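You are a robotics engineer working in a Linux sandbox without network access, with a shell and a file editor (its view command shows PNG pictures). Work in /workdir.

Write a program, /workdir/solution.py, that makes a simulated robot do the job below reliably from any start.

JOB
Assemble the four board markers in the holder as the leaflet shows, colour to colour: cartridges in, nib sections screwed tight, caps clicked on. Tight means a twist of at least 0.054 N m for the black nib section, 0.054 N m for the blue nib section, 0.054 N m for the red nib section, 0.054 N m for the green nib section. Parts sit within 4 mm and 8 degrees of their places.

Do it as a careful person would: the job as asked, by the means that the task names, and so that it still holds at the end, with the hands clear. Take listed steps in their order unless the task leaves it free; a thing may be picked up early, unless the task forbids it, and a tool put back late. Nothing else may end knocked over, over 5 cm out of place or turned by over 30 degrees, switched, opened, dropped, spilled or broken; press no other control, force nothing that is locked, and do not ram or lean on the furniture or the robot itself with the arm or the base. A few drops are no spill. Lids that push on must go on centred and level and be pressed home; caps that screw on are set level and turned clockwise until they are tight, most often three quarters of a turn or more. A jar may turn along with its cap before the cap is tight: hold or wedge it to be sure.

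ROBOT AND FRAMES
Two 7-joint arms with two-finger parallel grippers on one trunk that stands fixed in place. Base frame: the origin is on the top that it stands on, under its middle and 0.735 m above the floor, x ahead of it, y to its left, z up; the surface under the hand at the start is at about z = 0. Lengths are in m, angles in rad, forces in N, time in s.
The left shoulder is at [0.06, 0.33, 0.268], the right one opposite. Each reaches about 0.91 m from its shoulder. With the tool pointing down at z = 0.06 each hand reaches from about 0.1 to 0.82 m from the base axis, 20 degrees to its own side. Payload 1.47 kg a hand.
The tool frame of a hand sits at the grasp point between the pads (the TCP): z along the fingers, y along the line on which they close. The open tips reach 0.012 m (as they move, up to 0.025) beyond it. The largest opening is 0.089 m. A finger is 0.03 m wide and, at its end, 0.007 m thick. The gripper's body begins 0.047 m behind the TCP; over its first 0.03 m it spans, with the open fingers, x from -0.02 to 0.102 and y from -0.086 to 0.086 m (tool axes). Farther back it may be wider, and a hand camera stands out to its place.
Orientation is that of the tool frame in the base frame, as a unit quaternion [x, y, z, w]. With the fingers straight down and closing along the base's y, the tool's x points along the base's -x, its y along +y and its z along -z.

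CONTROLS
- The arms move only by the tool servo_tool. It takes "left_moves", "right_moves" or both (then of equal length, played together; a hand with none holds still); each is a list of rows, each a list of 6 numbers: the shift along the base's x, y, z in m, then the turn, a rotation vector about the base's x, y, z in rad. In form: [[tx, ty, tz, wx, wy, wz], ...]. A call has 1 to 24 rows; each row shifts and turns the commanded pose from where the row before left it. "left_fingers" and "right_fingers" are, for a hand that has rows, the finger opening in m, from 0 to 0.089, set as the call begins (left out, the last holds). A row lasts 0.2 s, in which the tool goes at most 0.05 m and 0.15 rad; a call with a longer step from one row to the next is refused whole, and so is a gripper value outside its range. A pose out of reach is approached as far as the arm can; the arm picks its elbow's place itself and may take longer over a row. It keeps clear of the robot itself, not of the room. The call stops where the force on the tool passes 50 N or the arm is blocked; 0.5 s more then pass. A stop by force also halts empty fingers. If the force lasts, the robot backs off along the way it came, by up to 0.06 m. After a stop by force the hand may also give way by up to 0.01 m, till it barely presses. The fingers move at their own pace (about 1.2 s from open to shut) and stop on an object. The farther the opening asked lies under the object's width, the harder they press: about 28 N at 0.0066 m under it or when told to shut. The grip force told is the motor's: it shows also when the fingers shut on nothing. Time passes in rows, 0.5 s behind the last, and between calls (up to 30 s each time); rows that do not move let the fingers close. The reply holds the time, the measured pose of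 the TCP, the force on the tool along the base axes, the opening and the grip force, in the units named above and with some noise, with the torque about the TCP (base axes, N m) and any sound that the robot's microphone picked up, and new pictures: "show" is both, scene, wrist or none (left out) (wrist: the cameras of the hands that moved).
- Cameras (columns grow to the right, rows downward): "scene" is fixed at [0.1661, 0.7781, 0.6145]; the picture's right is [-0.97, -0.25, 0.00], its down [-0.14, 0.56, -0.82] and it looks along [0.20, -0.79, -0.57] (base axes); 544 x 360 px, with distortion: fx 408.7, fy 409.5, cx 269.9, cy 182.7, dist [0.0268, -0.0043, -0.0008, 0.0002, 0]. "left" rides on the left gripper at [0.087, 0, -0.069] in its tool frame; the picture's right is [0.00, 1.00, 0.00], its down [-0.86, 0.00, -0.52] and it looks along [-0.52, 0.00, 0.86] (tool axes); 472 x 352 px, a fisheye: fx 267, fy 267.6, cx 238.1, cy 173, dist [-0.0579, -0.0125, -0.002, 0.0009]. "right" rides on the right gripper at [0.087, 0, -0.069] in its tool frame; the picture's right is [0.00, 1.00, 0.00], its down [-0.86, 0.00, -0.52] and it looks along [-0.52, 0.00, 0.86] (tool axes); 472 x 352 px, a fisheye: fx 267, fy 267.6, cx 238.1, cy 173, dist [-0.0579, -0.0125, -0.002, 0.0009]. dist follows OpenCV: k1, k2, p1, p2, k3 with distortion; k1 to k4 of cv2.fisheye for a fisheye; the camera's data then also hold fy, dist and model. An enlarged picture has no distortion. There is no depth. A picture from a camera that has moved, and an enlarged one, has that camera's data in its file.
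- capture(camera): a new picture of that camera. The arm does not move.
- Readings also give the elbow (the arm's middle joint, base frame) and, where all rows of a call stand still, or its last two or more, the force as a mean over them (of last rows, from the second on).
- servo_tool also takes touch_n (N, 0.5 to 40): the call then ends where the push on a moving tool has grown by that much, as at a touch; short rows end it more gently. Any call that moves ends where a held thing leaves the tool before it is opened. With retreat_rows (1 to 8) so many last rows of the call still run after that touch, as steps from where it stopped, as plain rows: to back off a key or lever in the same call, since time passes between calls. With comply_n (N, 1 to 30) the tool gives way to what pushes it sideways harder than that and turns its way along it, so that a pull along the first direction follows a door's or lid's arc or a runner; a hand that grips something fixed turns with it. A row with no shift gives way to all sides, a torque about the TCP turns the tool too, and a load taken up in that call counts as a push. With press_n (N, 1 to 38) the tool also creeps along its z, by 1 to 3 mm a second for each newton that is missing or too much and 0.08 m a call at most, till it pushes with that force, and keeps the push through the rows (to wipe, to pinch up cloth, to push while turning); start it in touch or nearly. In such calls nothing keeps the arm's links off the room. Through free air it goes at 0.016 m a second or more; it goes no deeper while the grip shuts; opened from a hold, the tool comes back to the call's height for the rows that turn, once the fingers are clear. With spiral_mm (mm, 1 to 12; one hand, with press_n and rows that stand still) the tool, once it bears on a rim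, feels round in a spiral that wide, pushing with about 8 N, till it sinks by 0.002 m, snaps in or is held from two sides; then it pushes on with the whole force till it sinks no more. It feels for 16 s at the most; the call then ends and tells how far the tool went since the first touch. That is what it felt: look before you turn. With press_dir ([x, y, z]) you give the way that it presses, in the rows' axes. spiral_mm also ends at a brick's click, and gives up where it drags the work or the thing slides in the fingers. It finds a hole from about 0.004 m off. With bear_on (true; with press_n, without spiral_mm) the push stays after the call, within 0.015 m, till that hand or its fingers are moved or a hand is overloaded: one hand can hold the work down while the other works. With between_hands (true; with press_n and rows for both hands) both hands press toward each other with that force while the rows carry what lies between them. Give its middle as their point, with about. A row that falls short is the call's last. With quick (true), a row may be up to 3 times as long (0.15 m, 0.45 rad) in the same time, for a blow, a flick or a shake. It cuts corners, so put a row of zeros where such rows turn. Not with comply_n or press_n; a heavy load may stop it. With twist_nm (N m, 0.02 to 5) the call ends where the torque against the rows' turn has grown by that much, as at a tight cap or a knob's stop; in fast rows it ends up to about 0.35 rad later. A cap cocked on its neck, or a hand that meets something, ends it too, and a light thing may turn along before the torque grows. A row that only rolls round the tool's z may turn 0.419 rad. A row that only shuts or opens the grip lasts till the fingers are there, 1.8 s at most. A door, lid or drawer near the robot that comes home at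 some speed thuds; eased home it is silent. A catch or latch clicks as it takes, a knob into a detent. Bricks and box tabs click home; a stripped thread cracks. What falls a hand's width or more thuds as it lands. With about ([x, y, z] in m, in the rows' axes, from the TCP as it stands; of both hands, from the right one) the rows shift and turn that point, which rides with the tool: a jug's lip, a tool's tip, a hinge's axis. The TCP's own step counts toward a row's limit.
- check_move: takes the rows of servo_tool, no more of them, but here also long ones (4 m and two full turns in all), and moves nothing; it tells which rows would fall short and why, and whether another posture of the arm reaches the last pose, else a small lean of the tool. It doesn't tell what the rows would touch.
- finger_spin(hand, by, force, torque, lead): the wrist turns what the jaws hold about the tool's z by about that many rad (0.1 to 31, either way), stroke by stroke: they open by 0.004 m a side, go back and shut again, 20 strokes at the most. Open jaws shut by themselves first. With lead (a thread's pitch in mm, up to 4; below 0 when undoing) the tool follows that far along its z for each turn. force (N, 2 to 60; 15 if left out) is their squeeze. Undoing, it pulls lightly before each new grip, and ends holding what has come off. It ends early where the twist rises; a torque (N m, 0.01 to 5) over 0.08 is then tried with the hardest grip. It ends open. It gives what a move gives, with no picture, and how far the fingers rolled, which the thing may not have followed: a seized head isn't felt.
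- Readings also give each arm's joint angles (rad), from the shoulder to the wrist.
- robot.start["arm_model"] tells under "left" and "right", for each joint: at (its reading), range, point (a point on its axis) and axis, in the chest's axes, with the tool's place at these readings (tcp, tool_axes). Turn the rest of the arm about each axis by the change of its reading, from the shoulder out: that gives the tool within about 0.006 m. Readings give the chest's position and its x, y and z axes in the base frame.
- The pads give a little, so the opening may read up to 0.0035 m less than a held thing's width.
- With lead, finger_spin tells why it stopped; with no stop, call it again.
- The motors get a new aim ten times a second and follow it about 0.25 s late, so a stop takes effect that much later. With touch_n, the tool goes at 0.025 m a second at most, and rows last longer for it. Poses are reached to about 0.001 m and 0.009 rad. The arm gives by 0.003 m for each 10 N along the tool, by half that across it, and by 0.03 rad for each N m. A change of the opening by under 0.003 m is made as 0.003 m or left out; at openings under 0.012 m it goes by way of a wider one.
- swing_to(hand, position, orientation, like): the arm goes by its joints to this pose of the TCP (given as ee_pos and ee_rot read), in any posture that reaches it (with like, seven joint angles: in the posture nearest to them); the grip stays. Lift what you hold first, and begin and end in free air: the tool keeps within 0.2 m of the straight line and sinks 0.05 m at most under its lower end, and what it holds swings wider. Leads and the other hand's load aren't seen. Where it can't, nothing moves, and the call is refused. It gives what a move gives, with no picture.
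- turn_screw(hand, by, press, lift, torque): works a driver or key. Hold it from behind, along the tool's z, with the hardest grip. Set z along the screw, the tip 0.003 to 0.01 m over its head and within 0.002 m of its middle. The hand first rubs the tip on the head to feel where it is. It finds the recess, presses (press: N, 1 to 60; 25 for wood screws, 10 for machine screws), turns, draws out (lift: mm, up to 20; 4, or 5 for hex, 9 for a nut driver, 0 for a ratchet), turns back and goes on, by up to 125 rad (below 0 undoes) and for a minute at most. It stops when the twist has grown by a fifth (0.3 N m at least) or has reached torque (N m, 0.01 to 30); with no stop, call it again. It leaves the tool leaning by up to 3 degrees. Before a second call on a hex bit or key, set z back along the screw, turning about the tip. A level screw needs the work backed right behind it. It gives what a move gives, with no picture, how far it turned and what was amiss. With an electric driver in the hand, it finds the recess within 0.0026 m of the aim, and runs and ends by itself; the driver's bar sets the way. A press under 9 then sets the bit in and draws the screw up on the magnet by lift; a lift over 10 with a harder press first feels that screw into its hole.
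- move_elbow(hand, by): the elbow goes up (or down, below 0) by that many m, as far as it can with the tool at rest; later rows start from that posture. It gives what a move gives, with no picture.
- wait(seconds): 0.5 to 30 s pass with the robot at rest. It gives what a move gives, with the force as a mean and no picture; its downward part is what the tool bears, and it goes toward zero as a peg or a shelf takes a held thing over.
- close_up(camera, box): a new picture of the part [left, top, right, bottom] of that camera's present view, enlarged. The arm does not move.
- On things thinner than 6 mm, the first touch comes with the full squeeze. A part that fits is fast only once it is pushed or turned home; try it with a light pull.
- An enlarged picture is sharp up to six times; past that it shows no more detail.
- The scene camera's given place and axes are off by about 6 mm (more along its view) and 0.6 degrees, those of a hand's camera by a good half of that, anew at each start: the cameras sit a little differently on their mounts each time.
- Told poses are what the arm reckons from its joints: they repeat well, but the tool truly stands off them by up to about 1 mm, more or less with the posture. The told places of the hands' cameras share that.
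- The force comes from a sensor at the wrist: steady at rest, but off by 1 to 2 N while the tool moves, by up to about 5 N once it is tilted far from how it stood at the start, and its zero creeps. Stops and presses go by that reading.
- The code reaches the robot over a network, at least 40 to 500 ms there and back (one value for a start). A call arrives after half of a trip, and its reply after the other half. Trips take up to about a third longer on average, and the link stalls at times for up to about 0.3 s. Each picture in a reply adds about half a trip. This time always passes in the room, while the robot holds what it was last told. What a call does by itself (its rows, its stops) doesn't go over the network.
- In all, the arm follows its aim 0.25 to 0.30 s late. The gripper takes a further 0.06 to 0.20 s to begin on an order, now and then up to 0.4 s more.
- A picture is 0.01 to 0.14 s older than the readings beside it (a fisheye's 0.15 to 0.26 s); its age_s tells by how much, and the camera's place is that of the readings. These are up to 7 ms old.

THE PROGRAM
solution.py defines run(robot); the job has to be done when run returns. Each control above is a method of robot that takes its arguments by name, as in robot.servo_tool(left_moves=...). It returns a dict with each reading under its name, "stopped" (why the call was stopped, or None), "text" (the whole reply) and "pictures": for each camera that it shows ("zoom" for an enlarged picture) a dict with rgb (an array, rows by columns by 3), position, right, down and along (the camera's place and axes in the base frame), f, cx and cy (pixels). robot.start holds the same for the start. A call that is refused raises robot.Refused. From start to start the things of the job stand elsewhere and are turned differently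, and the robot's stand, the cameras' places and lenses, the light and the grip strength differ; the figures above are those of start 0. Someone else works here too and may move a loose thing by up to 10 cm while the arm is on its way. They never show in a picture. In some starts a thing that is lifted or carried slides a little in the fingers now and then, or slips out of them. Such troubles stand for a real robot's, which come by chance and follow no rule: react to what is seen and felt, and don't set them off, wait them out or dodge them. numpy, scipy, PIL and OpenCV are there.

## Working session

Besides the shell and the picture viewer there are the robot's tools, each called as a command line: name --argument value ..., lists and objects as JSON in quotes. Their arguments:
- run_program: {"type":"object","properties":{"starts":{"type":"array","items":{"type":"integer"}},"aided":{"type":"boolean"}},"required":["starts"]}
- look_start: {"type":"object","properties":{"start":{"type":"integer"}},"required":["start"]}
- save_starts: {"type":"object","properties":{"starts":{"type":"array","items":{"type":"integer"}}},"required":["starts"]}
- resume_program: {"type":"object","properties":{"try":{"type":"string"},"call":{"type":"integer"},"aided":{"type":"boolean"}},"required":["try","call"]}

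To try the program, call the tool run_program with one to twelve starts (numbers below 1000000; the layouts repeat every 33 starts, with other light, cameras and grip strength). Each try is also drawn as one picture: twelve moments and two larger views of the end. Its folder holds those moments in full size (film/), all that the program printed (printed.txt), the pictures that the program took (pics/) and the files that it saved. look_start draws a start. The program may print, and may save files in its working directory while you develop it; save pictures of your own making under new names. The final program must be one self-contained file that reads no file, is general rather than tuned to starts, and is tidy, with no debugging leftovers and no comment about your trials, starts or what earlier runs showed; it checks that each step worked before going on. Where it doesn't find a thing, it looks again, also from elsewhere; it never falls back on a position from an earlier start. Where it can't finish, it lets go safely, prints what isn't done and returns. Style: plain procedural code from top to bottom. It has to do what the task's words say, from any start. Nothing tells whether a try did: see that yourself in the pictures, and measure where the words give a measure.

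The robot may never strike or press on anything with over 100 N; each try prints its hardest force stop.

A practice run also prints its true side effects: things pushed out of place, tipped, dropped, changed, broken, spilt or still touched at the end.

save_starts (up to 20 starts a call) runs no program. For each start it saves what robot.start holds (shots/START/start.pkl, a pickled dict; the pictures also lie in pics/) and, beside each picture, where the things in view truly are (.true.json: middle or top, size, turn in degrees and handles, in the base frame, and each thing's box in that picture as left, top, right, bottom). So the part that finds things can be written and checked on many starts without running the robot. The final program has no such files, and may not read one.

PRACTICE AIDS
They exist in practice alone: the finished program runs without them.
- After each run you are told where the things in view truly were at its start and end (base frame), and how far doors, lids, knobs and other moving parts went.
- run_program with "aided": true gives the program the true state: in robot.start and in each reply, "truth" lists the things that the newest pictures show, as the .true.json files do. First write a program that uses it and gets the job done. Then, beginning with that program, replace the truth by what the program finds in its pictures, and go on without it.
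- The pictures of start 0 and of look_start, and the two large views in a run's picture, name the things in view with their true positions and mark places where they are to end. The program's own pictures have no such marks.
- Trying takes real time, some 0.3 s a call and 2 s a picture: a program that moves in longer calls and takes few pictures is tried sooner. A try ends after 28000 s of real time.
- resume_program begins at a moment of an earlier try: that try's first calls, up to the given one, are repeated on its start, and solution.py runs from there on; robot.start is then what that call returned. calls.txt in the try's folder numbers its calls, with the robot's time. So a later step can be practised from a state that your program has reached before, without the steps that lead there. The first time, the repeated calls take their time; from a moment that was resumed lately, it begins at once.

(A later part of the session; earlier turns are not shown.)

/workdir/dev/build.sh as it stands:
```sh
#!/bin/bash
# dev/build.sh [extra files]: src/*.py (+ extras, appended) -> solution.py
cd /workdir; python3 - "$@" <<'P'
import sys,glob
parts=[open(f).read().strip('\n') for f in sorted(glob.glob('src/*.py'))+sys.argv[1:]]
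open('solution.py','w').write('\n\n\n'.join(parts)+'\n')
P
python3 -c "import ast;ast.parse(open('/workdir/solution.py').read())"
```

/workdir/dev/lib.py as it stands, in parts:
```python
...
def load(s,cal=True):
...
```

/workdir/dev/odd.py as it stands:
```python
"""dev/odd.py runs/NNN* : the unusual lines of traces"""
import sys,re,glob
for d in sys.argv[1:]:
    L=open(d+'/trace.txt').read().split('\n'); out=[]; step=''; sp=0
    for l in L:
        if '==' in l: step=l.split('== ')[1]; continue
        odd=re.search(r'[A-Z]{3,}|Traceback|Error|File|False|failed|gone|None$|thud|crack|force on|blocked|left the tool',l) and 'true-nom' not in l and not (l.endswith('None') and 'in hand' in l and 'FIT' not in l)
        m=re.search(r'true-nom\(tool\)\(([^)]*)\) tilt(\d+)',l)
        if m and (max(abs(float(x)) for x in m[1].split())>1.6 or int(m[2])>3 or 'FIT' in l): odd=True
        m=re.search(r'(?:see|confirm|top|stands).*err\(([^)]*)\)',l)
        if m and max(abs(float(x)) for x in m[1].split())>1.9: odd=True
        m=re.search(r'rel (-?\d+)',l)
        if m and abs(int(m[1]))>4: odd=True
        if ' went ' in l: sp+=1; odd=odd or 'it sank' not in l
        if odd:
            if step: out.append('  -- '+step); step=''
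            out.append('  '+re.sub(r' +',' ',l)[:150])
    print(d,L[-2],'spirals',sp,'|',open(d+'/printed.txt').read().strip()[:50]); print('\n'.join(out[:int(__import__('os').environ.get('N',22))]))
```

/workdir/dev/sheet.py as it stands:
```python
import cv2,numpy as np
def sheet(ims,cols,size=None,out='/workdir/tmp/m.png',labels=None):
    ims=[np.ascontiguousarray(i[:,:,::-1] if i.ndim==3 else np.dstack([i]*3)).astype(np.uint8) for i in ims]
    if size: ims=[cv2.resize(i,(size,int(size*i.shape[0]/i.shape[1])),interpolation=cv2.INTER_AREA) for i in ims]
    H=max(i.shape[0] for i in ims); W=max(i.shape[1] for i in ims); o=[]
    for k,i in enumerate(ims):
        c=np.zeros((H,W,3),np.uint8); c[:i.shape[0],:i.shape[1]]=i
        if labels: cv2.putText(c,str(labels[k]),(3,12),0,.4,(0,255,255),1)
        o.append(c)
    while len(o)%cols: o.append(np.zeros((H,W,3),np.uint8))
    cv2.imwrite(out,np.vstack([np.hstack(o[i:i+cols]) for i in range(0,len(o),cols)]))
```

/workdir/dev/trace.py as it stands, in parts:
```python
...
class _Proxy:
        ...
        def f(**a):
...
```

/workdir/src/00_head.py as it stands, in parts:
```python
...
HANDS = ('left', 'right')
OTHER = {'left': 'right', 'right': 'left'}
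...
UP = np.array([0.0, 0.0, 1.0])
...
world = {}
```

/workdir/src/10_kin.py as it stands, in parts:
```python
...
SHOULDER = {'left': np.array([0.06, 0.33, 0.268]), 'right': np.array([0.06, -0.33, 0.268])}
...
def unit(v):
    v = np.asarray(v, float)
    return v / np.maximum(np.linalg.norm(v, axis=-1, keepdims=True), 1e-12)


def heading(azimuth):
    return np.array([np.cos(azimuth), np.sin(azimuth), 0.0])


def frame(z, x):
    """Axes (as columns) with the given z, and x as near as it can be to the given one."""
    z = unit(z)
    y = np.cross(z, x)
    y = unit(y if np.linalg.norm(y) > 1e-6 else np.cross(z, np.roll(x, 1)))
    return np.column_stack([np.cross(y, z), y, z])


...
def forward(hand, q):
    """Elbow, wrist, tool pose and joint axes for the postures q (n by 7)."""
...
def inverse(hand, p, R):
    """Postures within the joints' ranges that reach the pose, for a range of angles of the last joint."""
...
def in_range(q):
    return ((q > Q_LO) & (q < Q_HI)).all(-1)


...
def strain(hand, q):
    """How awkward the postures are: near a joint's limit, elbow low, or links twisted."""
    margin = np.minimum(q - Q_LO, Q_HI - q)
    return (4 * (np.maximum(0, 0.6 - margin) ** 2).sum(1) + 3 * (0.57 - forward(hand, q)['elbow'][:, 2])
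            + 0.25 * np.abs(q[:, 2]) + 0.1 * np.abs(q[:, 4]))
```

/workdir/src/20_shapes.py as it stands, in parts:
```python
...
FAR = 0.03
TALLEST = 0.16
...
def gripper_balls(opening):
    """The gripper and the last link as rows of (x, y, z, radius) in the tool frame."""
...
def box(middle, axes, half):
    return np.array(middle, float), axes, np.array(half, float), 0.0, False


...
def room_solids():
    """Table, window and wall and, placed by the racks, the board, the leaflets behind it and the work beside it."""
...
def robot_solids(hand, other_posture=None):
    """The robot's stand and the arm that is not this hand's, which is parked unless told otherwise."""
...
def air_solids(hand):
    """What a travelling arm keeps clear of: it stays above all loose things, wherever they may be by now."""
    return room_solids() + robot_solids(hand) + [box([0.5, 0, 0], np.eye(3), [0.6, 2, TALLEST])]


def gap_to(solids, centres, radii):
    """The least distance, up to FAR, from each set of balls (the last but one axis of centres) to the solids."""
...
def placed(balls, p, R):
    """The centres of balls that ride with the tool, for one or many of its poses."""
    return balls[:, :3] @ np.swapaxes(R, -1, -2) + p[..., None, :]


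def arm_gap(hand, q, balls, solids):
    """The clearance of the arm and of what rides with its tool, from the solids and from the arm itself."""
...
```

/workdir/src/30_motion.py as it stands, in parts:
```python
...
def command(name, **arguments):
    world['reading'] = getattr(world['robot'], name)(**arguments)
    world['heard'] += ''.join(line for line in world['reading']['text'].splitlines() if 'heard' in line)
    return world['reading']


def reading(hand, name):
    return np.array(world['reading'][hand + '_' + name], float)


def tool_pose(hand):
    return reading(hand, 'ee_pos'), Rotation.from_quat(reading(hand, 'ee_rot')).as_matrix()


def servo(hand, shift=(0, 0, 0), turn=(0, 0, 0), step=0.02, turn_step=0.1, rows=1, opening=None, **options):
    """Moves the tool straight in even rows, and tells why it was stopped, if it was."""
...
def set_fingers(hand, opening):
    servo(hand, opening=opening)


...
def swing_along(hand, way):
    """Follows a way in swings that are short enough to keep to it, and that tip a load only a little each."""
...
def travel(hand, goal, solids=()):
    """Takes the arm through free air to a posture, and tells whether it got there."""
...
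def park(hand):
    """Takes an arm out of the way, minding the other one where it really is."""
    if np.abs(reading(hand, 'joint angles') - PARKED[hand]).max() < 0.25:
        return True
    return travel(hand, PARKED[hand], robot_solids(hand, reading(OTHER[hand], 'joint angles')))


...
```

```bash
cd /workdir; grep -h REFUSED runs/035*/trace.txt | sed 's/^[0-9]* *//' | sort | uniq -c; for s in 0 1 5 7 15 17 18 19; do N=14 python3 dev/odd.py runs/035_start$s; done
```

```text
     52 REFUSED swing_to it found no way there; nothing moved
runs/035_start0 1490 real 1724 sim 2346.7 spirals 4 | All four markers are assembled.
  -- barrel red
  266 in hand 0.71/0.42 FIT (0.2 -0.0 -2.0) turn 0.005 true-nom(tool)(0.8 0.0 -1.4) tilt0
  269 ! servo went [0.0013, 0.0021, -0.0001]
  -- nib red
  729 LAY_DOWN
  738 LOOK_FOR nib red
  -- nib green
  945 target 0.30 err(0.2 0.5 0.2) tilt0 None
  946 LOOK_FOR_HOLDER (345.1 -37.1 40.3)
  970 target 0.30 err(0.5 0.5 -0.2) tilt0 None
  -- cap black
  1114 LAY_DOWN
  1126 LOOK_FOR cap black
  -- cap red
runs/035_start1 1406 real 1525 sim 2097.9 spirals 2 | All four markers are assembled.
  164 REFUSED swing_to it found no way there; nothing moved
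  167 REFUSED swing_to it found no way there; nothing moved
  170 REFUSED swing_to it found no way there; nothing moved
  173 REFUSED swing_to it found no way there; nothing moved
  173 TRAVEL FAILED
  -- barrel blue
  257 ! servo went [0.0011, -0.0021, -0.0001]
  -- barrel red
  284 ! servo went [0.0005, 0.0012, 0.0]
  -- nib blue
  610 target 0.34 err(-0.9 -0.3 0.2) tilt0 None
  611 LOOK_FOR_HOLDER (367.5 75.1 39.8)
  631 target 0.33 err(-0.8 -0.5 0.2) tilt0 None
  -- cap black
runs/035_start5 1341 real 1645 sim 2415.1 spirals 7 | All four markers are assembled.
  -- barrel red
  277 ! servo went [-0.0028, -0.0018, 0.0]
  -- cartridge black
  329 in hand 0.44/0.38 FIT (-1.4 0.1 1.8) turn -0.013 true-nom(tool)(0.4 0.5 -0.3) tilt0
  333 ! servo went [-0.001, -0.0044, -0.0617]
  -- cartridge blue
  361 ! servo went [-0.0044, -0.0026, 0.0001]
  -- cartridge green
  411 in hand 0.60/0.45 FIT (-1.6 -0.1 1.2) turn -0.019 true-nom(tool)(0.7 0.6 0.1) tilt0
  415 ! servo went [-0.001, -0.0038, -0.0601]
  -- nib red
  745 target 0.29 err(-0.3 0.1 0.3) tilt0 None
  746 LOOK_FOR_HOLDER (331.4 475.5 41.0)
  768 target 0.29 err(-0.0 -0.2 0.5) tilt0 None
runs/035_start7 1461 real 1667 sim 2168.7 spirals 4 | All four markers are assembled.
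  -- barrel blue
  250 ! servo went [0.0014, 0.0015, 0.0]
  -- barrel red
  281 ! servo went [0.0009, -0.001, -0.0001]
  -- barrel green
  308 ! servo went [-0.0007, 0.0014, -0.0001]
  -- cartridge blue
  364 LOOK_FOR_HOLDER (380.9 118.4 40.7)
  -- cartridge green
  434 in hand 0.48/0.42 FIT (0.5 -0.0 -2.2) turn 0.005 true-nom(tool)(-0.4 0.2 0.2) tilt1
  -- cap black
  1096 ! swing stopped (left hand): the held thing left the tool; the commanded pose is now the measured one heard: thud | stopped (left hand): the held
  1096 TRAVEL FAILED
  1097 LOOK_FOR cap black
runs/035_start15 1502 real 1686 sim 2248.1 spirals 1 | All four markers are assembled.
  -- nib blue
  589 LAY_DOWN
  596 LOOK_FOR nib blue
  -- nib green
  934 REFUSED swing_to it found no way there; nothing moved
  937 REFUSED swing_to it found no way there; nothing moved
  940 REFUSED swing_to it found no way there; nothing moved
  941 REFUSED swing_to it found no way there; nothing moved
  941 TRAVEL FAILED
  941 TAKE blocked
  942 LOOK_FOR nib green
  988 LAY_DOWN
  997 LOOK_FOR nib green
  -- cap red
runs/035_start17 1518 real 1713 sim 2313.1 spirals 1 | All four markers are assembled.
  -- cartridge red
  375 in hand 0.42/0.32 FIT (-1.5 -0.0 1.5) turn -0.016 true-nom(tool)(-0.5 -0.2 0.3) tilt0
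  -- nib black
  424 LAY_DOWN
  438 LOOK_FOR nib black
  -- nib blue
  651 LAY_DOWN
  662 LOOK_FOR nib blue
  -- cap red
  1352 in hand 0.51/0.22 FIT (-2.7 0.4 -1.5) turn -0.102 true-nom(tool)(0.8 -0.3 -0.8) tilt1
  1352 target 0.36 err(-2.3 0.3 0.2) tilt0 None
  1353 LOOK_FOR_HOLDER (367.6 75.0 39.7)
  1381 in hand 0.46/0.39 nom (-1.2 -0.0 -0.7) turn -0.052 true-nom(tool)(2.0 -0.1 -0.2) tilt7
  -- cap green
runs/035_start18 1344 real 1552 sim 2164.9 spirals 3 | All four markers are assembled.
  -- barrel black
  216 ! servo went [0.0003, 0.0011, 0.0]
  -- barrel red
  269 ! servo went [-0.0009, 0.0036, 0.0002]
  -- cartridge black
  322 in hand 0.44/0.38 FIT (-1.1 -0.3 1.6) turn -0.008 true-nom(tool)(0.2 -0.1 -0.0) tilt0
  327 ! servo went [-0.0037, 0.0031, -0.0603]
  -- nib red
  739 LAY_DOWN
  746 LOOK_FOR nib red
  788 in hand 0.56/0.43 nom (-0.9 -0.5 -0.9) turn 0.059 true-nom(tool)(0.6 0.4 -0.2) tilt4
runs/035_start19 1370 real 1589 sim 2177.8 spirals 2 | All four markers are assembled.
  172 REFUSED swing_to it found no way there; nothing moved
  173 REFUSED swing_to it found no way there; nothing moved
  174 REFUSED swing_to it found no way there; nothing moved
  177 REFUSED swing_to it found no way there; nothing moved
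  177 TRAVEL FAILED
  -- nib blue
  603 ! servo went [0.0002, 0.0004, -0.0048]
  -- nib green
  909 target 0.34 err(-1.9 -0.7 1.0) tilt0 None
  910 LOOK_FOR_HOLDER (345.6 394.9 40.4)
  936 target 0.35 err(-0.8 1.1 1.5) tilt0 None
  -- cap blue
  1138 LAY_DOWN
  1147 LOOK_FOR cap blue
```

```bash
cd /workdir; ls runs/035_start3; grep -n -i refus runs/035_start3/calls.txt | head -5; sed -n 1,3p runs/035_start3/calls.txt | cut -c1-300; cat tmp/r1.py
```

```text
calls.txt
film
film.png
kept.pkl
log.txt
pics
printed.txt
sheet0.jpg
sheet1.jpg
solution.py
states.pkl
trace.txt
1 0.8 s servo_tool
2 1.9 s servo_tool
3 3.6 s servo_tool
exec(open('/workdir/dev/lib.py').read())
def gaps(hand,q):
    b=gripper_balls(.03); return [round(float(arm_gap(hand,q[None],b,[s])[0]),3) for s in robot_solids(hand)]
FAR=.3
for run,call,name,put in (('035_start9',1329,('cap','red'),0),('035_start3',932,('nib','green'),1),('035_start4',1266,('cap','red'),0)):
    FAR=.03; restore(run,call); P=plan_move(ways_to_take(world['parts'][name],True),seat_pose(name))
    if put:
        world['parts'].pop(name); P=best_stance(P['hand'],P['load'],seat_pose(name))
    f=forward(P['hand'],P['above']); FAR=.3
    print(run,say(P),P['above'].round(2),'p',f['p'],'z',f['R'][0,:,2],'x',f['R'][0,:,0],'elbow',f['elbow'],'wrist',f['wrist'],gaps(P['hand'],P['above']))
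    FAR=.03
    if put:
        world['reading']['left_joint angles']=[1.57, 0.17, -0.0, 2.04, -1.2, 1.82, -0.89]; G=open_places(name); print(len(G),[bool(best_stance('left',P['load'],g)) for g in G])
```

```bash
cd /workdir; cat > tmp/probe.py <<'E'
import pickle,zlib
def run(robot):
    global FAR
    world.update(robot=robot, reading=robot.start, heard='', parts={}, held=dict.fromkeys(HANDS), chance=np.random.default_rng(0))
    seed=zlib.crc32(robot.start['pictures']['scene']['rgb'].tobytes()); rng=np.random.default_rng(seed)
    for hand in HANDS: servo(hand, UP * max(0.001, 0.34 - tool_pose(hand)[0][2]), step=0.04)
    out=[]
    for hand in ('right','left'):
        set_fingers(hand,.03); park(OTHER[hand]); balls=gripper_balls(.03); n=0
        while n<35:
            p=np.array([rng.uniform(-.02,.4),rng.uniform(-.25,.6),rng.uniform(.19,.28)])
            a=rng.uniform(0,1.5); R=frame(-UP*np.cos(a)+np.sin(a)*heading(rng.uniform(0,7)),heading(rng.uniform(0,7)))
            q=inverse(hand,p,R)
            if not len(q): continue
            B=q[np.argmin(strain(hand,q)+rng.uniform(0,1.5,len(q)))]
            if strain(hand,B[None])[0]>2.5: continue
            g=arm_gap(hand,B[None],balls,robot_solids(hand))[0]
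            if not -.03<g<-.005: continue
            room=room_solids()+[box([0.5, 0, 0], np.eye(3), [0.6, 2, TALLEST])]
            if gap_to(room,placed(balls,p,R),balls[:,3])<.01: continue
            A=B+rng.normal(0,.2,(200,7)); FAR=.07; ok=(arm_gap(hand,A,balls,robot_solids(hand))>.06); FAR=.03
            ok&=in_range(A)&(arm_gap(hand,A,balls,air_solids(hand))>.02)
            if not ok.any(): continue
            A=A[ok][np.argmin(np.linalg.norm(A[ok]-B,axis=1))]; n+=1
            if not travel(hand,A): out.append((hand,'A',A,reading(OTHER[hand],'joint angles'))); continue
            for s in np.linspace(1,0.1,10):
                q=A+s*(B-A); f=forward(hand,q)
                try:
                    r=command('swing_to',hand=hand,position=f['p'][0].tolist(),like=q.tolist(),orientation=Rotation.from_matrix(f['R'][0]).as_quat().tolist())
                    out.append((hand,'ok',q,reading(OTHER[hand],'joint angles'),reading(hand,'joint angles'),r['stopped'])); 
                    try: swing_along(hand,[reading(hand,'joint angles'),A])
                    except robot.Refused: out.append((hand,'back',A,reading(OTHER[hand],'joint angles')))
                    break
                except robot.Refused as e: out.append((hand,'no',q,reading(OTHER[hand],'joint angles'),str(e)))
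            pickle.dump(out,open('probe.pkl','wb'))
E
dev/build.sh tmp/probe.py
```

```text
(no output)
```

run_program --starts '[0,1,3,4]' --aided true

```text
start 0: the program ran to its end; ended at 642 s after 536 calls; force stops 0; side effects: none; picture: runs/036_start0/film.png
truly, at the start (base frame, m): marker holder middle [0.345, -0.037, 0.024], turned -171.0 degrees; black barrel middle [0.487, 0.215, 0.055], turned -90.0 degrees; black ink cartridge middle [0.487, 0.015, 0.06], turned -90.0 degrees; blue barrel middle [0.487, 0.315, 0.055], turned -90.0 degrees; blue ink cartridge middle [0.487, -0.085, 0.06], turned -90.0 degrees; red barrel middle [0.487, 0.165, 0.055], turned -90.0 degrees; red ink cartridge middle [0.487, 0.065, 0.06], turned -90.0 degrees; green barrel middle [0.487, 0.265, 0.055], turned -90.0 degrees; green ink cartridge middle [0.487, -0.035, 0.06], turned -90.0 degrees; black nib section middle [0.23, 0.109, 0.017], turned -118.0 degrees; black marker cap middle [0.422, -0.141, 0.019], turned -150.0 degrees; blue nib section middle [0.429, 0.143, 0.017], turned -126.0 degrees; blue marker cap middle [0.328, 0.322, 0.019], turned -140.0 degrees; red nib section middle [0.178, 0.093, 0.009], turned 35.0 degrees; red marker cap middle [0.289, 0.123, 0.019], turned -175.0 degrees; green nib section middle [0.274, 0.338, 0.017], turned 179.0 degrees
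truly, at the end (base frame, m): marker holder middle [0.345, -0.037, 0.024], turned -171.0 degrees; black barrel middle [0.487, 0.215, 0.055], turned -90.0 degrees; black ink cartridge middle [0.487, 0.015, 0.06], turned -90.0 degrees; blue barrel middle [0.487, 0.315, 0.055], turned -90.0 degrees; blue ink cartridge middle [0.487, -0.085, 0.06], turned -90.0 degrees; red barrel middle [0.487, 0.165, 0.055], turned -90.0 degrees; red ink cartridge middle [0.487, 0.065, 0.06], turned -90.0 degrees; green barrel middle [0.487, 0.265, 0.055], turned -90.0 degrees; green ink cartridge middle [0.487, -0.035, 0.06], turned -90.0 degrees; black nib section middle [0.23, 0.109, 0.017], turned -118.0 degrees; black marker cap middle [0.422, -0.141, 0.019], turned -150.0 degrees; blue nib section middle [0.429, 0.143, 0.017], turned -126.0 degrees; blue marker cap middle [0.328, 0.322, 0.019], turned -140.0 degrees; red nib section middle [0.178, 0.093, 0.009], turned 35.0 degrees; red marker cap middle [0.289, 0.123, 0.019], turned -175.0 degrees; green nib section middle [0.274, 0.338, 0.017], turned 179.0 degrees

start 1: the program ran to its end; ended at 569 s after 488 calls; force stops 0; side effects: none; picture: runs/036_start1/film.png
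truly, at the start (base frame, m): marker holder middle [0.367, 0.075, 0.024], turned -90.0 degrees; black barrel middle [0.487, 0.215, 0.055], turned -90.0 degrees; black ink cartridge middle [0.487, 0.015, 0.06], turned -90.0 degrees; blue barrel middle [0.487, 0.315, 0.055], turned -90.0 degrees; blue ink cartridge middle [0.487, -0.085, 0.06], turned -90.0 degrees; red barrel middle [0.487, 0.165, 0.055], turned -90.0 degrees; red ink cartridge middle [0.487, 0.065, 0.06], turned -90.0 degrees; green barrel middle [0.487, 0.265, 0.055], turned -90.0 degrees; green ink cartridge middle [0.487, -0.035, 0.06], turned -90.0 degrees; black nib section middle [0.306, 0.247, 0.017], turned 110.0 degrees; black marker cap middle [0.309, 0.013, 0.019], turned -73.0 degrees; blue nib section middle [0.181, 0.3, 0.009], turned -170.0 degrees; blue marker cap middle [0.307, 0.316, 0.019], turned -105.0 degrees; red nib section middle [0.133, 0.166, 0.009], turned -84.0 degrees; red marker cap middle [0.318, -0.068, 0.019], turned -72.0 degrees; green nib section middle [0.349, 0.313, 0.017], turned -40.0 degrees
truly, at the end (base frame, m): marker holder middle [0.367, 0.075, 0.024], turned -90.0 degrees; black barrel middle [0.487, 0.215, 0.055], turned -90.0 degrees; black ink cartridge middle [0.487, 0.015, 0.06], turned -90.0 degrees; blue barrel middle [0.487, 0.315, 0.055], turned -90.0 degrees; blue ink cartridge middle [0.487, -0.085, 0.06], turned -90.0 degrees; red barrel middle [0.487, 0.165, 0.055], turned -90.0 degrees; red ink cartridge middle [0.487, 0.065, 0.06], turned -90.0 degrees; green barrel middle [0.487, 0.265, 0.055], turned -90.0 degrees; green ink cartridge middle [0.487, -0.035, 0.06], turned -90.0 degrees; black nib section middle [0.306, 0.247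, 0.017], turned 110.0 degrees; black marker cap middle [0.309, 0.013, 0.019], turned -73.0 degrees; blue nib section middle [0.181, 0.3, 0.009], turned -170.0 degrees; blue marker cap middle [0.307, 0.316, 0.019], turned -105.0 degrees; red nib section middle [0.133, 0.166, 0.009], turned -84.0 degrees; red marker cap middle [0.318, -0.068, 0.019], turned -72.0 degrees; green nib section middle [0.349, 0.313, 0.017], turned -40.0 degrees

start 3: the program ran to its end; ended at 640 s after 479 calls; force stops 0; side effects: none; picture: runs/036_start3/film.png
truly, at the start (base frame, m): marker holder middle [0.293, -0.015, 0.024], turned -86.0 degrees; black barrel middle [0.487, 0.215, 0.055], turned -90.0 degrees; black ink cartridge middle [0.487, 0.015, 0.06], turned -90.0 degrees; blue barrel middle [0.487, 0.315, 0.055], turned -90.0 degrees; blue ink cartridge middle [0.487, -0.085, 0.06], turned -90.0 degrees; red barrel middle [0.487, 0.165, 0.055], turned -90.0 degrees; red ink cartridge middle [0.487, 0.065, 0.06], turned -90.0 degrees; green barrel middle [0.487, 0.265, 0.055], turned -90.0 degrees; green ink cartridge middle [0.487, -0.035, 0.06], turned -90.0 degrees; black nib section middle [0.323, 0.127, 0.017], turned 89.0 degrees; black marker cap middle [0.295, 0.212, 0.019], turned -144.0 degrees; blue nib section middle [0.145, 0.125, 0.009], turned -50.0 degrees; blue marker cap middle [0.444, 0.112, 0.019], turned 162.0 degrees; red nib section middle [0.159, 0.016, 0.009], turned -99.0 degrees; red marker cap middle [0.202, 0.26, 0.019], turned 142.0 degrees; green nib section middle [0.36, 0.25, 0.017], turned -18.0 degrees
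truly, at the end (base frame, m): marker holder middle [0.293, -0.015, 0.024], turned -86.0 degrees; black barrel middle [0.487, 0.215, 0.055], turned -90.0 degrees; black ink cartridge middle [0.487, 0.015, 0.06], turned -90.0 degrees; blue barrel middle [0.487, 0.315, 0.055], turned -90.0 degrees; blue ink cartridge middle [0.487, -0.085, 0.06], turned -90.0 degrees; red barrel middle [0.487, 0.165, 0.055], turned -90.0 degrees; red ink cartridge middle [0.487, 0.065, 0.06], turned -90.0 degrees; green barrel middle [0.487, 0.265, 0.055], turned -90.0 degrees; green ink cartridge middle [0.487, -0.035, 0.06], turned -90.0 degrees; black nib section middle [0.323, 0.127, 0.017], turned 89.0 degrees; black marker cap middle [0.295, 0.212, 0.019], turned -144.0 degrees; blue nib section middle [0.145, 0.125, 0.009], turned -50.0 degrees; blue marker cap middle [0.444, 0.112, 0.019], turned 162.0 degrees; red nib section middle [0.159, 0.016, 0.009], turned -99.0 degrees; red marker cap middle [0.202, 0.26, 0.019], turned 142.0 degrees; green nib section middle [0.36, 0.25, 0.017], turned -18.0 degrees

start 4: the program ran to its end; ended at 666 s after 480 calls; force stops 0; side effects: none; picture: runs/036_start4/film.png
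truly, at the start (base frame, m): marker holder middle [0.408, 0.113, 0.024], turned -86.0 degrees; black barrel middle [0.487, 0.215, 0.055], turned -90.0 degrees; black ink cartridge middle [0.487, 0.015, 0.06], turned -90.0 degrees; blue barrel middle [0.487, 0.315, 0.055], turned -90.0 degrees; blue ink cartridge middle [0.487, -0.085, 0.06], turned -90.0 degrees; red barrel middle [0.487, 0.165, 0.055], turned -90.0 degrees; red ink cartridge middle [0.487, 0.065, 0.06], turned -90.0 degrees; green barrel middle [0.487, 0.265, 0.055], turned -90.0 degrees; green ink cartridge middle [0.487, -0.035, 0.06], turned -90.0 degrees; black nib section middle [0.213, 0.2, 0.017], turned 132.0 degrees; black marker cap middle [0.348, 0.226, 0.019], turned 2.0 degrees; blue nib section middle [0.334, 0.318, 0.017], turned 30.0 degrees; blue marker cap middle [0.252, 0.019, 0.019], turned 10.0 degrees; red nib section middle [0.317, 0.099, 0.017], turned -64.0 degrees; red marker cap middle [0.157, 0.265, 0.011], turned 37.0 degrees; green nib section middle [0.231, 0.113, 0.017], turned 24.0 degrees
truly, at the end (base frame, m): marker holder middle [0.408, 0.113, 0.024], turned -86.0 degrees; black barrel middle [0.487, 0.215, 0.055], turned -90.0 degrees; black ink cartridge middle [0.487, 0.015, 0.06], turned -90.0 degrees; blue barrel middle [0.487, 0.315, 0.055], turned -90.0 degrees; blue ink cartridge middle [0.487, -0.085, 0.06], turned -90.0 degrees; red barrel middle [0.487, 0.165, 0.055], turned -90.0 degrees; red ink cartridge middle [0.487, 0.065, 0.06], turned -90.0 degrees; green barrel middle [0.487, 0.265, 0.055], turned -90.0 degrees; green ink cartridge middle [0.487, -0.035, 0.06], turned -90.0 degrees; black nib section middle [0.213, 0.2, 0.017],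 turned 132.0 degrees; black marker cap middle [0.348, 0.226, 0.019], turned 2.0 degrees; blue nib section middle [0.334, 0.318, 0.017], turned 30.0 degrees; blue marker cap middle [0.252, 0.019, 0.019], turned 10.0 degrees; red nib section middle [0.317, 0.099, 0.017], turned -64.0 degrees; red marker cap middle [0.157, 0.265, 0.011], turned 37.0 degrees; green nib section middle [0.231, 0.113, 0.017], turned 24.0 degrees
```

```bash
cd /workdir; export OMP_NUM_THREADS=1 OPENBLAS_NUM_THREADS=1; cat > tmp/pr1.py <<'E'
exec(open('/workdir/dev/lib.py').read())
FAR=.3
N=['baseL','topL','baseR','topR','foot','clamp','pole','head','oUp','oFore','oHand']
def parts(hand,q,qo):
    b=gripper_balls(.03); f=forward(hand,q); tool=placed(b,f['p'],f['R'])
    along=np.linspace(0,1,5)[:,None]
    arm=np.concatenate([f['elbow'][:,None],f['forearm'][:,None]*(1-along)+f['wrist'][:,None]*along],1)
    out={}
    for n,s in zip(N,robot_solids(hand,qo)):
        n=n.replace(hand[0].upper(),'Own') if n[-1] in 'LR' else n
        out['tool-'+n]=gap_to([s],tool,b[:,3])[0]; out['arm-'+n]=gap_to([s],arm,[0.085, 0.08, 0.065, 0.065, 0.07, 0.08])[0]
    out['self']=arm_gap(hand,q[None],b,[])[0]
    return out
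from collections import defaultdict
res=defaultdict(list); c=defaultdict(int)
for f in sorted(glob.glob('runs/036*/probe.pkl')):
    D=pickle.load(open(f,'rb'))
    for i,d in enumerate(D):
        c[d[1]]+=1
        if d[1]=='ok':
            g=parts(d[0],d[2],d[3]); prev=D[i-1][1]=='no'
            k=min(g,key=g.get); res[k].append((round(g[k]*1e3),'b' if prev else '',round(np.abs(d[4]-d[2]).max(),2)))
        if d[1] in('A','back') or d[1]=='no' and (i+1==len(D) or D[i+1][1] not in('ok',) and i>=9 and all(x[1]=='no' for x in D[i-9:i])):
            g=parts(d[0],d[2],d[3]); k=min(g,key=g.get); print(d[1],d[0],d[2].round(2),k,round(g[k],3))
print(dict(c))
for k,v in res.items(): print(k,' '.join(f"{a}{b}{'*' if e>.15 else ''}" for a,b,e in sorted(v)))
E
python3 tmp/pr1.py
```

```text
A right [-2.33 -0.76 -0.52  2.6  -1.02  2.13 -1.69] tool-topOwn 0.069
A right [ 2.2  -0.01  0.66  2.29  2.27 -0.91  0.51] tool-pole 0.068
A right [-2.36 -1.36 -0.42  2.72 -1.1   2.05 -1.51] tool-topOwn 0.072
A right [ 0.32 -1.17  1.57  1.67  0.44  1.39  2.41] tool-pole 0.069
A right [-2.45 -0.15 -2.54  2.05 -0.42  2.15  1.2 ] self 0.07
A left [ 2.51 -0.41  0.62  2.51  0.71  2.2   1.29] tool-topOwn 0.061
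A right [ 0.16 -1.16  1.72  1.84  0.17  0.91  2.67] tool-pole 0.061
A right [ 2.74  1.4  -1.24  1.    0.    1.13  0.16] arm-pole 0.08
A left [ 2.43 -0.25  0.17  2.31 -0.17  1.98  2.62] tool-topOwn 0.071
A right [ 0.17 -1.25  1.76  1.8   0.18  0.67  2.61] arm-pole 0.108
A right [ 0.13  0.92  2.37  2.8  -0.14  1.2  -2.28] arm-pole 0.06
{'no': 556, 'ok': 267, 'A': 11}
arm-oUp -30 -16 -13b -11b -10b -9b -9b -2b -2b 19b 19b 27b
tool-oUp -29 -25 -23b -21b -21b -20b -14 -14b -13 -13b -12b -9 -9b -9b* -8 -8b -7b -6b -4b 0b 1b 3b 3b 4b 5b 7b 9b 10b 11b 12b 13b 14b 15b* 18b 19b 20b 20b 20b 21b 22b 23b 24b 24b 25b 27b 27b 28b 28b 31b 31b 31b 31b* 32b 33b 34b 36b 37b 37b 37b 37b 37b 38b 40b 41b 42b 44b 49b 52b*
tool-topOwn -28 -24 -22 -21 -20b -19 -19b -18 -16 -16 -15 -15 -15b -13 -13 -12 -12 -12 -11 -11b -11b -10 -10 -9 -8b -7 -7 -6 -5 -5b -3b -2b -1b -1b 0b 0b 0b 0b 1b 1b 1b 1b 2b 2b 2b 2b 3b 5b 5b 7b 8b 9b 9b 9b 9b 9b 10b 11b 12b 12b 14b 16b 17b 18b 21b 22b 24b 24b 29b 33b 35b 35b 35b 37b 39b 44b 47b 49b 49b 49b
arm-pole -30 -28 -27 -26 -26 -25 -25 -24 -22 -22 -22 -20 -19 -19 -18 -18 -18 -18 -18 -18 -18b -17 -15 -15 -15b -15b -14 -13 -12 -11 -10b -9 -9 -9 -8 -8 -7 -7 -7 -6 -5b 3b 7b 16b 23b
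arm-oFore -30 -13b -11 -10 2b 18b 23b
tool-pole -27 -26b -22 -16 -15 -14b -13b -12 -12 -11 -11b -10 -10 -10 -10b -9 -9 -9b -9b -8 -8b -8b -7 -6 -6 -5 -5 -5b -2b -2b -1b 1b 3b 13b 26b
tool-oFore -30 -23 -13 -9b -9b -7b 14b*
arm-topOwn 54b
self 67b
tool-oHand -29 -25 -19 -16 -15 -13b -12 -7 -7 13b
arm-oHand -19
```

```bash
cd /workdir; export OMP_NUM_THREADS=1 OPENBLAS_NUM_THREADS=1; cat > tmp/pr2.py <<'E'
exec(open('/workdir/tmp/pr1.py').read().split('from collections')[0])
rows=[]
for f in sorted(glob.glob('runs/036*/probe.pkl')):
    D=pickle.load(open(f,'rb'))
    for i,d in enumerate(D):
        if d[1] in('ok','no'):
            g=parts(d[0],d[2],d[3]); k=min(g,key=g.get)
            rows.append((d[0],d[1]=='ok',d[2],d[3],k,g[k]))
pickle.dump(rows,open('tmp/rows.pkl','wb'))
def dist(P,a,b):
    t=np.clip(((P-a)@(b-a))/((b-a)@(b-a)),0,1); return np.linalg.norm(P-a-t[:,None]*(b-a),axis=1)
from scipy.optimize import differential_evolution as de
for key in ('tool-topOwn','tool-oUp'):
    S=[r for r in rows if r[4]==key]; y=np.array([r[1] for r in S])
    F=[{k:v[0] for k,v in forward(r[0],r[2]).items()} for r in S]; O=[forward(OTHER[r[0]],r[3])['elbow'][0] for r in S]
    p=np.array([f['p'] for f in F]); R=np.array([f['R'] for f in F])
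    a=np.array([SHOULDER[r[0] if 'Own' in key else OTHER[r[0]]] for r in S]); b=a*[1,1,0] if 'Own' in key else np.array(O)
    def gap(x):
        # axis capsule z0..z1 radius, camera ball, column end extension
        pts=np.array([[0,0,z] for z in np.linspace(x[0],-.24,8)]+[[x[2],0,x[3]],[0,x[6],-.05],[0,-x[6],-.05]]); rad=np.r_[[x[1]]*8,x[4],x[7],x[7]]
        P=pts@np.swapaxes(R,1,2)+p[:,None]; a2=a+unit(a-b)*x[5]; d=(b-a2)[:,None]
        t=np.clip(((P-a2[:,None])*d).sum(2)/(d*d).sum(2),0,1)
        return (np.linalg.norm(P-a2[:,None]-t[...,None]*d,axis=2)-rad).min(1)
    def loss(x): g=gap(x); return np.log1p(np.exp(-np.where(y,g,-g)/.004)).sum()
    r=de(loss,[(-.12,.03),(.05,.25),(0,.12),(-.15,0),(.05,.22),(-.1,.12),(0,.08),(.03,.2)],seed=0,maxiter=150,tol=1e-4)
    g=gap(r.x); print(key,len(S),r.x.round(3),r.fun,'no but free',np.sort(g[~y&(g>0)]).round(3),'ok but not',np.sort(g[y&(g<0)]).round(3))
E
python3 tmp/pr2.py
```

```text
tool-topOwn 277 [-0.034  0.142  0.082 -0.063  0.112 -0.011  0.058  0.095] 305.95598247400346 no but free [0.    0.001 0.001 0.002 0.003 0.004 0.005 0.005 0.006 0.006 0.006 0.006 0.007 0.007 0.008 0.008 0.008 0.009 0.009 0.009 0.01  0.012 0.012 0.013 0.014 0.014 0.016 0.017 0.017
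 0.018 0.019 0.019 0.02  0.021 0.025 0.026 0.027 0.029 0.037 0.051] ok but not [-0.038 -0.035 -0.028 -0.028 -0.027 -0.026 -0.025 -0.025 -0.022 -0.021 -0.02  -0.019 -0.018 -0.018 -0.017 -0.016 -0.015 -0.014 -0.014 -0.013 -0.012 -0.011 -0.01  -0.01  -0.01
 -0.009 -0.008 -0.008 -0.008 -0.007 -0.006 -0.005 -0.005 -0.005 -0.004 -0.004 -0.004 -0.004 -0.003 -0.002 -0.001 -0.    -0.    -0.    -0.   ]
tool-oUp 309 [ 0.01   0.155  0.022 -0.105  0.2   -0.042  0.062  0.144] 157.35815556440426 no but free [0.    0.    0.    0.001 0.001 0.002 0.002 0.002 0.002 0.002 0.002 0.004 0.004 0.005 0.006 0.006 0.006 0.006 0.007 0.009 0.01  0.011 0.011 0.011 0.013 0.015 0.018 0.027] ok but not [-0.037 -0.027 -0.026 -0.021 -0.02  -0.02  -0.018 -0.016 -0.015 -0.015 -0.014 -0.01  -0.01  -0.009 -0.008 -0.008 -0.008 -0.008 -0.008 -0.007 -0.006 -0.006 -0.005 -0.005 -0.003
 -0.003 -0.002 -0.002]
```

```bash
cd /workdir; export OMP_NUM_THREADS=1 OPENBLAS_NUM_THREADS=1
for d in runs/035*; do awk -v d=${d#runs/035_start} '/==/{k=$3" "$4} / take /{b=$3" "$4} /in hand/{h=$0} /target/{if(k~/nib|cap/) print d,k,b,h,"| T",$3,$4,$5,$6,$NF}' $d/trace.txt; done | sed 's/  */ /g; s/in hand //; s/true-nom(tool)/T/; s/turn //' > tmp/ih.txt; wc -l tmp/ih.txt; sort -k5,5 -k2,2 tmp/ih.txt | awk '{print $1,$2,substr($3,1,3),$5,$6,$7,$8,$9,$10,$11,$12,$13,$14,$15,$16,$19}' | column -t | cut -c1-120
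```

```text
102 tmp/ih.txtbash: column: command not found
```

```bash
cd /workdir; sort -k5,5 -k2,2 tmp/ih.txt | awk '{print $1,$2,substr($3,1,3),$5,$6,$7,$8,$9,$10,$11,$12,$13,$14,$15,$16,$19}' | cut -c1-120
```

```text
17 cap blu b-30 1289 0.59/0.48 nom (-0.4 0.0 -0.2) -0.002 T(0.3 -0.1 -1.3) tilt1 0.89
18 nib bla b-30 442 0.82/0.76 nom (0.1 0.2 0.2) 0.038 T(0.7 0.2 0.1) tilt1 0.48
4 nib blu b-30 604 0.62/0.52 nom (0.3 -0.4 0.5) 0.039 T(-0.3 0.2 -0.5) tilt1 0.53
19 cap gre b-45 1327 0.21/0.19 nom (0.0 -0.2 0.1) -0.010 None | T 0.52 -0.3)
19 cap red b-45 1260 0.39/0.26 nom (0.4 -0.0 -0.3) 0.056 T(0.2 0.3 -0.8) tilt1 0.82
4 cap red b-45 1335 0.49/0.30 nom (0.1 0.1 -0.5) 0.062 T(0.3 -0.0 -0.4) tilt1 0.83
9 cap bla b-45 1215 0.58/0.46 FIT (-1.7 0.2 1.9) -0.113 T(0.3 -0.1 -0.3) tilt1 0.76
0 nib gre b-45 945 0.49/0.34 nom (-0.4 -1.0 -0.5) 0.085 T(0.7 0.1 -0.2) tilt1 0.30
0 nib gre b-45 970 0.50/0.36 nom (-0.3 -1.3 -0.0) 0.009 T(-0.2 -0.3 -0.2) tilt1 0.30
1 nib blu b-45 610 0.73/0.69 nom (-0.2 -0.1 -0.5) 0.057 T(0.2 0.1 0.2) tilt0 0.34
1 nib blu b-45 631 0.72/0.68 nom (-0.1 -0.2 -0.3) 0.043 T(0.3 0.1 -0.1) tilt0 0.33
17 nib gre b-45 1053 0.38/0.32 nom (0.1 0.0 -0.1) 0.056 T(0.7 0.2 -0.3) tilt2 0.43
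5 nib blu b-45 597 0.76/0.75 nom (0.5 0.1 -0.4) 0.038 T(0.6 0.5 -0.7) tilt0 0.45
7 nib gre b-45 943 0.41/0.31 nom (-0.2 -0.0 -0.3) 0.081 T(0.2 -0.3 0.8) tilt1 0.45
7 nib red b-45 774 0.47/0.32 nom (-0.9 0.5 -0.7) 0.047 T(0.5 0.0 -0.2) tilt0 0.39
9 nib bla b-45 546 0.85/0.67 nom (-0.5 -0.0 -0.7) 0.048 T(0.2 0.1 -1.2) tilt3 0.44
1 cap red b-60 1293 0.49/0.31 nom (-1.0 1.1 0.6) -0.018 T(-0.5 0.4 -0.5) tilt1 0.81
18 cap red b-60 1234 0.49/0.33 nom (-0.4 -0.7 0.8) -0.021 T(0.8 -0.4 -0.3) tilt1 0.70
19 cap bla b-60 1085 0.51/0.37 nom (-1.4 -0.3 0.2) 0.057 T(-0.3 0.2 -0.4) tilt1 0.87
7 cap gre b-60 1413 0.45/0.34 nom (-0.7 -1.1 -0.0) 0.025 None | T 0.52 1.0)
1 nib red b-60 784 0.65/0.48 nom (-1.6 0.2 -0.8) 0.071 T(-1.0 -0.1 0.0) tilt1 0.37
15 nib bla b-60 443 0.78/0.73 nom (-0.3 0.2 -0.1) 0.042 T(-0.3 0.3 -0.2) tilt1 0.46
17 nib red b-60 886 0.57/0.40 nom (-1.2 0.6 -1.1) 0.047 T(-0.7 -0.2 -0.8) tilt1 0.41
18 nib red b-60 788 0.56/0.43 nom (-0.9 -0.5 -0.9) 0.059 T(0.6 0.4 -0.2) tilt4 0.53
19 nib bla b-60 445 0.73/0.65 nom (-0.2 -0.5 0.0) 0.036 T(-1.0 -0.2 0.4) tilt1 0.52
19 nib blu b-60 598 0.68/0.57 nom (-0.9 0.2 -0.3) 0.043 T(-1.1 -0.2 -0.0) tilt1 0.51
4 nib bla b-60 450 0.81/0.75 nom (-0.2 0.1 -0.1) 0.022 T(0.1 0.1 0.1) tilt1 0.49
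4 nib red b-60 800 0.55/0.46 nom (-0.6 -0.6 -0.3) 0.047 T(-0.2 -0.3 -0.1) tilt1 0.43
5 nib gre b-60 924 0.47/0.34 nom (-0.8 -0.6 -0.8) 0.080 T(0.4 -0.6 -1.0) tilt1 0.46
0 cap blu b-75 1254 0.54/0.53 nom (0.1 -0.0 0.2) -0.005 T(1.1 -0.4 0.0) tilt1 0.91
1 cap blu b-75 1228 0.45/0.41 nom (-0.5 -0.0 -0.4) 0.054 T(-0.0 0.3 -0.5) tilt1 0.67
1 cap gre b-75 1359 0.20/0.14 nom (-4.0 -0.0 -1.4) 0.016 None | T 0.44 0.5)
15 cap bla b-75 1199 0.75/0.68 nom (-0.2 0.1 0.0) 0.032 T(0.2 0.1 -0.1) tilt1 0.90
15 cap blu b-75 1265 0.48/0.43 nom (-0.6 -0.0 -0.2) 0.018 T(-0.0 -0.1 -1.0) tilt1 0.73
15 cap gre b-75 1456 0.32/0.20 nom (-1.2 -0.2 -0.4) 0.024 None | T 0.53 0.3)
17 cap bla b-75 1221 0.64/0.58 nom (-0.7 0.1 -0.2) 0.025 T(-0.6 0.4 -0.4) tilt1 0.88
19 cap blu b-75 1194 0.66/0.62 nom (-0.0 0.1 0.0) 0.018 T(0.6 0.1 -1.3) tilt1 0.88
4 cap gre b-75 1401 0.36/0.32 nom (-0.2 -0.5 -0.1) 0.036 None | T 0.61 0.1)
5 cap bla b-75 1064 0.62/0.56 nom (-0.3 -0.2 -0.7) 0.056 T(-0.4 -0.4 0.2) tilt1 0.88
7 cap red b-75 1340 0.61/0.54 FIT (-1.1 0.1 2.4) -0.061 T(1.1 -0.5 -0.2) tilt1 0.81
9 cap blu b-75 1283 0.76/0.72 nom (-0.8 0.1 -0.1) 0.036 T(-0.5 0.5 -0.3) tilt1 0.88
0 nib blu b-75 593 0.63/0.62 nom (0.0 -0.1 -0.3) 0.017 T(0.9 0.5 0.6) tilt1 0.48
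0 nib red b-75 788 0.56/0.51 nom (-0.4 -0.1 -0.5) 0.042 T(0.3 0.2 0.2) tilt1 0.41
1 nib bla b-75 448 0.78/0.68 nom (-0.1 -0.2 -0.9) 0.065 T(-0.9 -0.3 0.4) tilt1 0.44
1 nib gre b-75 957 0.30/0.18 nom (-1.5 -0.6 -0.3) 0.062 T(-1.2 -0.3 0.1) tilt1 0.37
15 nib blu b-75 642 0.67/0.64 nom (-0.2 -0.1 -0.0) 0.024 T(0.2 0.6 -0.1) tilt0 0.47
15 nib gre b-75 1044 0.53/0.36 nom (-1.0 0.0 -1.2) 0.086 T(-0.0 0.1 -0.3) tilt0 0.39
15 nib red b-75 805 0.65/0.46 nom (-1.6 0.2 -0.5) 0.056 T(-0.5 0.0 -0.1) tilt1 0.46
16 nib bla b-75 471 0.82/0.74 nom (0.0 -0.1 -0.9) 0.063 T(-0.1 -0.4 -0.1) tilt1 0.47
16 nib blu b-75 635 0.61/0.45 nom (-1.5 -0.3 -0.6) 0.054 T(0.0 0.6 -0.5) tilt0 0.52
17 nib blu b-75 715 0.63/0.58 nom (-0.4 0.1 -0.1) 0.038 T(0.1 0.4 -0.5) tilt1 0.51
18 nib blu b-75 598 0.63/0.54 nom (-0.8 0.4 -0.6) 0.048 T(0.3 -0.6 0.1) tilt0 0.50
18 nib gre b-75 937 0.47/0.38 nom (-0.6 0.0 -0.3) 0.035 T(-0.3 -0.3 -0.3) tilt1 0.40
19 nib gre b-75 909 0.46/0.37 nom (0.0 -0.3 -1.2) 0.088 T(0.3 -0.3 -0.3) tilt1 0.34
19 nib gre b-75 936 0.46/0.36 nom (0.3 -0.3 -1.6) 0.093 T(0.9 -0.1 0.6) tilt1 0.35
19 nib red b-75 754 0.58/0.47 nom (-0.5 0.3 -0.6) 0.059 T(-0.3 0.5 0.2) tilt0 0.40
3 nib bla b-75 439 0.81/0.75 nom (0.3 -0.1 -0.6) 0.037 T(0.4 0.9 -0.1) tilt1 0.44
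3 nib blu b-75 597 0.67/0.60 nom (0.0 0.2 -0.0) 0.036 T(0.5 0.0 0.0) tilt1 0.51
4 nib gre b-75 955 0.54/0.47 nom (-0.3 -0.0 -0.4) 0.055 T(0.3 -0.6 0.8) tilt0 0.41
5 nib bla b-75 443 0.79/0.69 nom (0.3 -0.2 -0.8) 0.056 T(-0.4 0.5 0.1) tilt1 0.50
7 nib blu b-75 620 0.72/0.61 nom (-0.3 0.2 -0.8) 0.070 T(-0.4 0.6 1.4) tilt2 0.56
9 nib gre b-75 1065 0.60/0.40 nom (-0.8 0.4 -1.0) 0.086 T(-0.4 0.3 -0.5) tilt0 0.46
9 nib red b-75 893 0.69/0.54 nom (-0.7 0.3 -0.8) 0.054 T(-0.7 0.1 -0.1) tilt0 0.49
0 cap red b-90 1321 0.34/0.21 nom (-1.0 -0.5 0.6) -0.027 T(1.3 0.2 -2.2) tilt1 0.48
1 cap bla b-90 1157 0.47/0.41 nom (-0.7 -0.2 0.0) 0.015 T(-0.5 0.2 -1.2) tilt1 0.65
17 cap gre b-90 1445 0.28/0.16 nom (-0.9 0.3 0.4) -0.023 None | T 0.31 -1.9)
17 cap gre b-90 1470 0.28/0.20 nom (-0.7 -0.1 0.0) -0.003 None | T 0.31 -2.3)
18 cap bla b-90 1093 0.59/0.52 nom (-0.7 0.4 0.4) -0.007 T(0.2 0.1 -0.6) tilt1 0.65
18 cap blu b-90 1163 0.61/0.58 nom (-0.5 0.0 0.0) 0.014 T(0.5 0.2 -0.1) tilt1 0.61
18 cap gre b-90 1298 0.25/0.17 nom (-0.8 0.0 -0.0) 0.009 None | T 0.39 -2.3)
5 cap blu b-90 1134 0.54/0.46 nom (-0.6 0.1 -0.2) 0.018 T(-0.4 0.7 -0.4) tilt1 0.67
5 cap gre b-90 1273 0.27/0.16 nom (-1.3 0.2 -0.3) 0.012 None | T 0.32 -1.8)
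5 cap gre b-90 1298 0.29/0.17 nom (-1.0 0.6 -0.3) 0.022 None | T 0.32 -1.5)
5 cap red b-90 1200 0.36/0.30 nom (-0.4 -0.4 -0.8) 0.062 T(0.4 -0.1 -0.1) tilt1 0.54
0 cap bla b60 1177 0.45/0.31 nom (1.2 0.2 -0.5) 0.051 T(-0.3 0.1 -0.3) tilt1 0.61
0 cap gre b60 1423 0.36/0.06 FIT (-3.1 -0.1 -1.1) -0.098 None | T 0.29 0.4)
0 cap gre b60 1445 0.41/0.27 FIT (-2.6 0.1 -0.8) -0.105 None | T 0.39 1.1)
15 cap red b60 1370 0.62/0.29 FIT (3.4 -0.3 -0.2) 0.098 T(1.3 -0.2 -1.4) tilt1 0.23
15 cap red b60 1393 0.60/0.59 nom (0.5 0.2 -0.6) 0.001 T(-0.8 -0.3 0.1) tilt5 0.33
17 cap red b60 1352 0.51/0.22 FIT (-2.7 0.4 -1.5) -0.102 T(0.8 -0.3 -0.8) tilt1 0.36
17 cap red b60 1381 0.46/0.39 nom (-1.2 -0.0 -0.7) -0.052 T(2.0 -0.1 -0.2) tilt7 0.48
4 cap bla b60 1160 0.51/0.32 FIT (3.7 -0.1 0.3) 0.112 T(-0.2 -0.4 -0.5) tilt1 0.38
4 cap blu b60 1229 0.57/0.17 FIT (-5.0 0.4 -0.1) -0.121 T(-0.2 0.2 -0.5) tilt1 0.38
7 cap blu b60 1271 0.41/0.02 FIT (3.1 0.2 0.1) 0.114 T(-0.6 0.0 -0.5) tilt1 0.37
16 nib red b60 1011 0.50/0.18 FIT (-3.6 -0.3 2.1) -0.012 T(-5.1 0.0 4.0) tilt3 0.27
16 nib red b60 1050 0.53/0.02 FIT (6.7 -0.0 -3.8) 0.025 T(3.7 -0.0 -1.3) tilt2 0.28
16 nib red b60 1089 0.62/0.15 FIT (4.2 0.5 -1.0) 0.050 T(0.8 0.5 1.3) tilt1 0.26
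16 nib red b60 802 0.59/0.44 FIT (4.9 0.1 -2.5) 0.065 T(-0.3 -0.3 0.7) tilt1 0.21
16 nib red b60 835 0.62/0.61 nom (0.9 -0.0 -1.1) 0.007 T(-4.2 -0.5 3.6) tilt3 0.24
16 nib red b60 874 0.52/0.19 FIT (-3.7 0.2 2.0) -0.012 T(-4.2 -0.3 3.7) tilt1 0.24
16 nib red b60 912 0.52/0.51 nom (-0.4 -0.0 0.2) -0.002 T(-0.7 -0.8 0.8) tilt2 0.22
16 nib red b60 976 0.56/0.33 FIT (5.6 -0.2 -2.3) 0.074 T(-0.6 -0.2 1.5) tilt2 0.27
3 nib red b60 754 0.65/0.13 FIT (5.2 0.3 -0.1) 0.077 T(1.4 0.4 -0.2) tilt1 0.20
3 nib red b60 776 0.70/0.62 FIT (-2.6 -0.2 3.1) -0.015 T(-1.9 0.2 1.3) tilt6 0.18
7 cap bla b75 1147 0.57/0.42 nom (-1.4 0.2 0.1) -0.015 T(0.3 0.1 -1.7) tilt1 0.44
0 nib bla b75 439 0.77/0.68 nom (0.2 -0.1 -0.9) -0.037 T(-0.4 -0.2 1.0) tilt3 0.38
17 nib bla b75 494 0.75/0.69 nom (0.7 -0.1 0.5) 0.034 T(0.2 0.1 0.4) tilt1 0.44
5 nib red b75 745 0.77/0.75 nom (0.5 -0.0 0.1) 0.014 T(-0.3 -0.1 0.7) tilt0 0.29
5 nib red b75 768 0.77/0.75 nom (0.5 -0.0 0.1) 0.014 T(-1.2 0.2 0.4) tilt0 0.29
7 nib bla b75 465 0.76/0.73 nom (-0.1 -0.0 -0.5) -0.008 T(0.1 -0.4 -0.4) tilt0 0.46
9 nib blu b75 697 0.64/0.62 nom (-0.2 0.1 -0.2) -0.002 T(-2.2 0.4 1.1) tilt3 0.34
9 nib blu b75 721 0.76/0.69 nom (-0.7 0.1 -0.0) -0.004 T(-2.5 0.4 1.0) tilt3 0.37
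```

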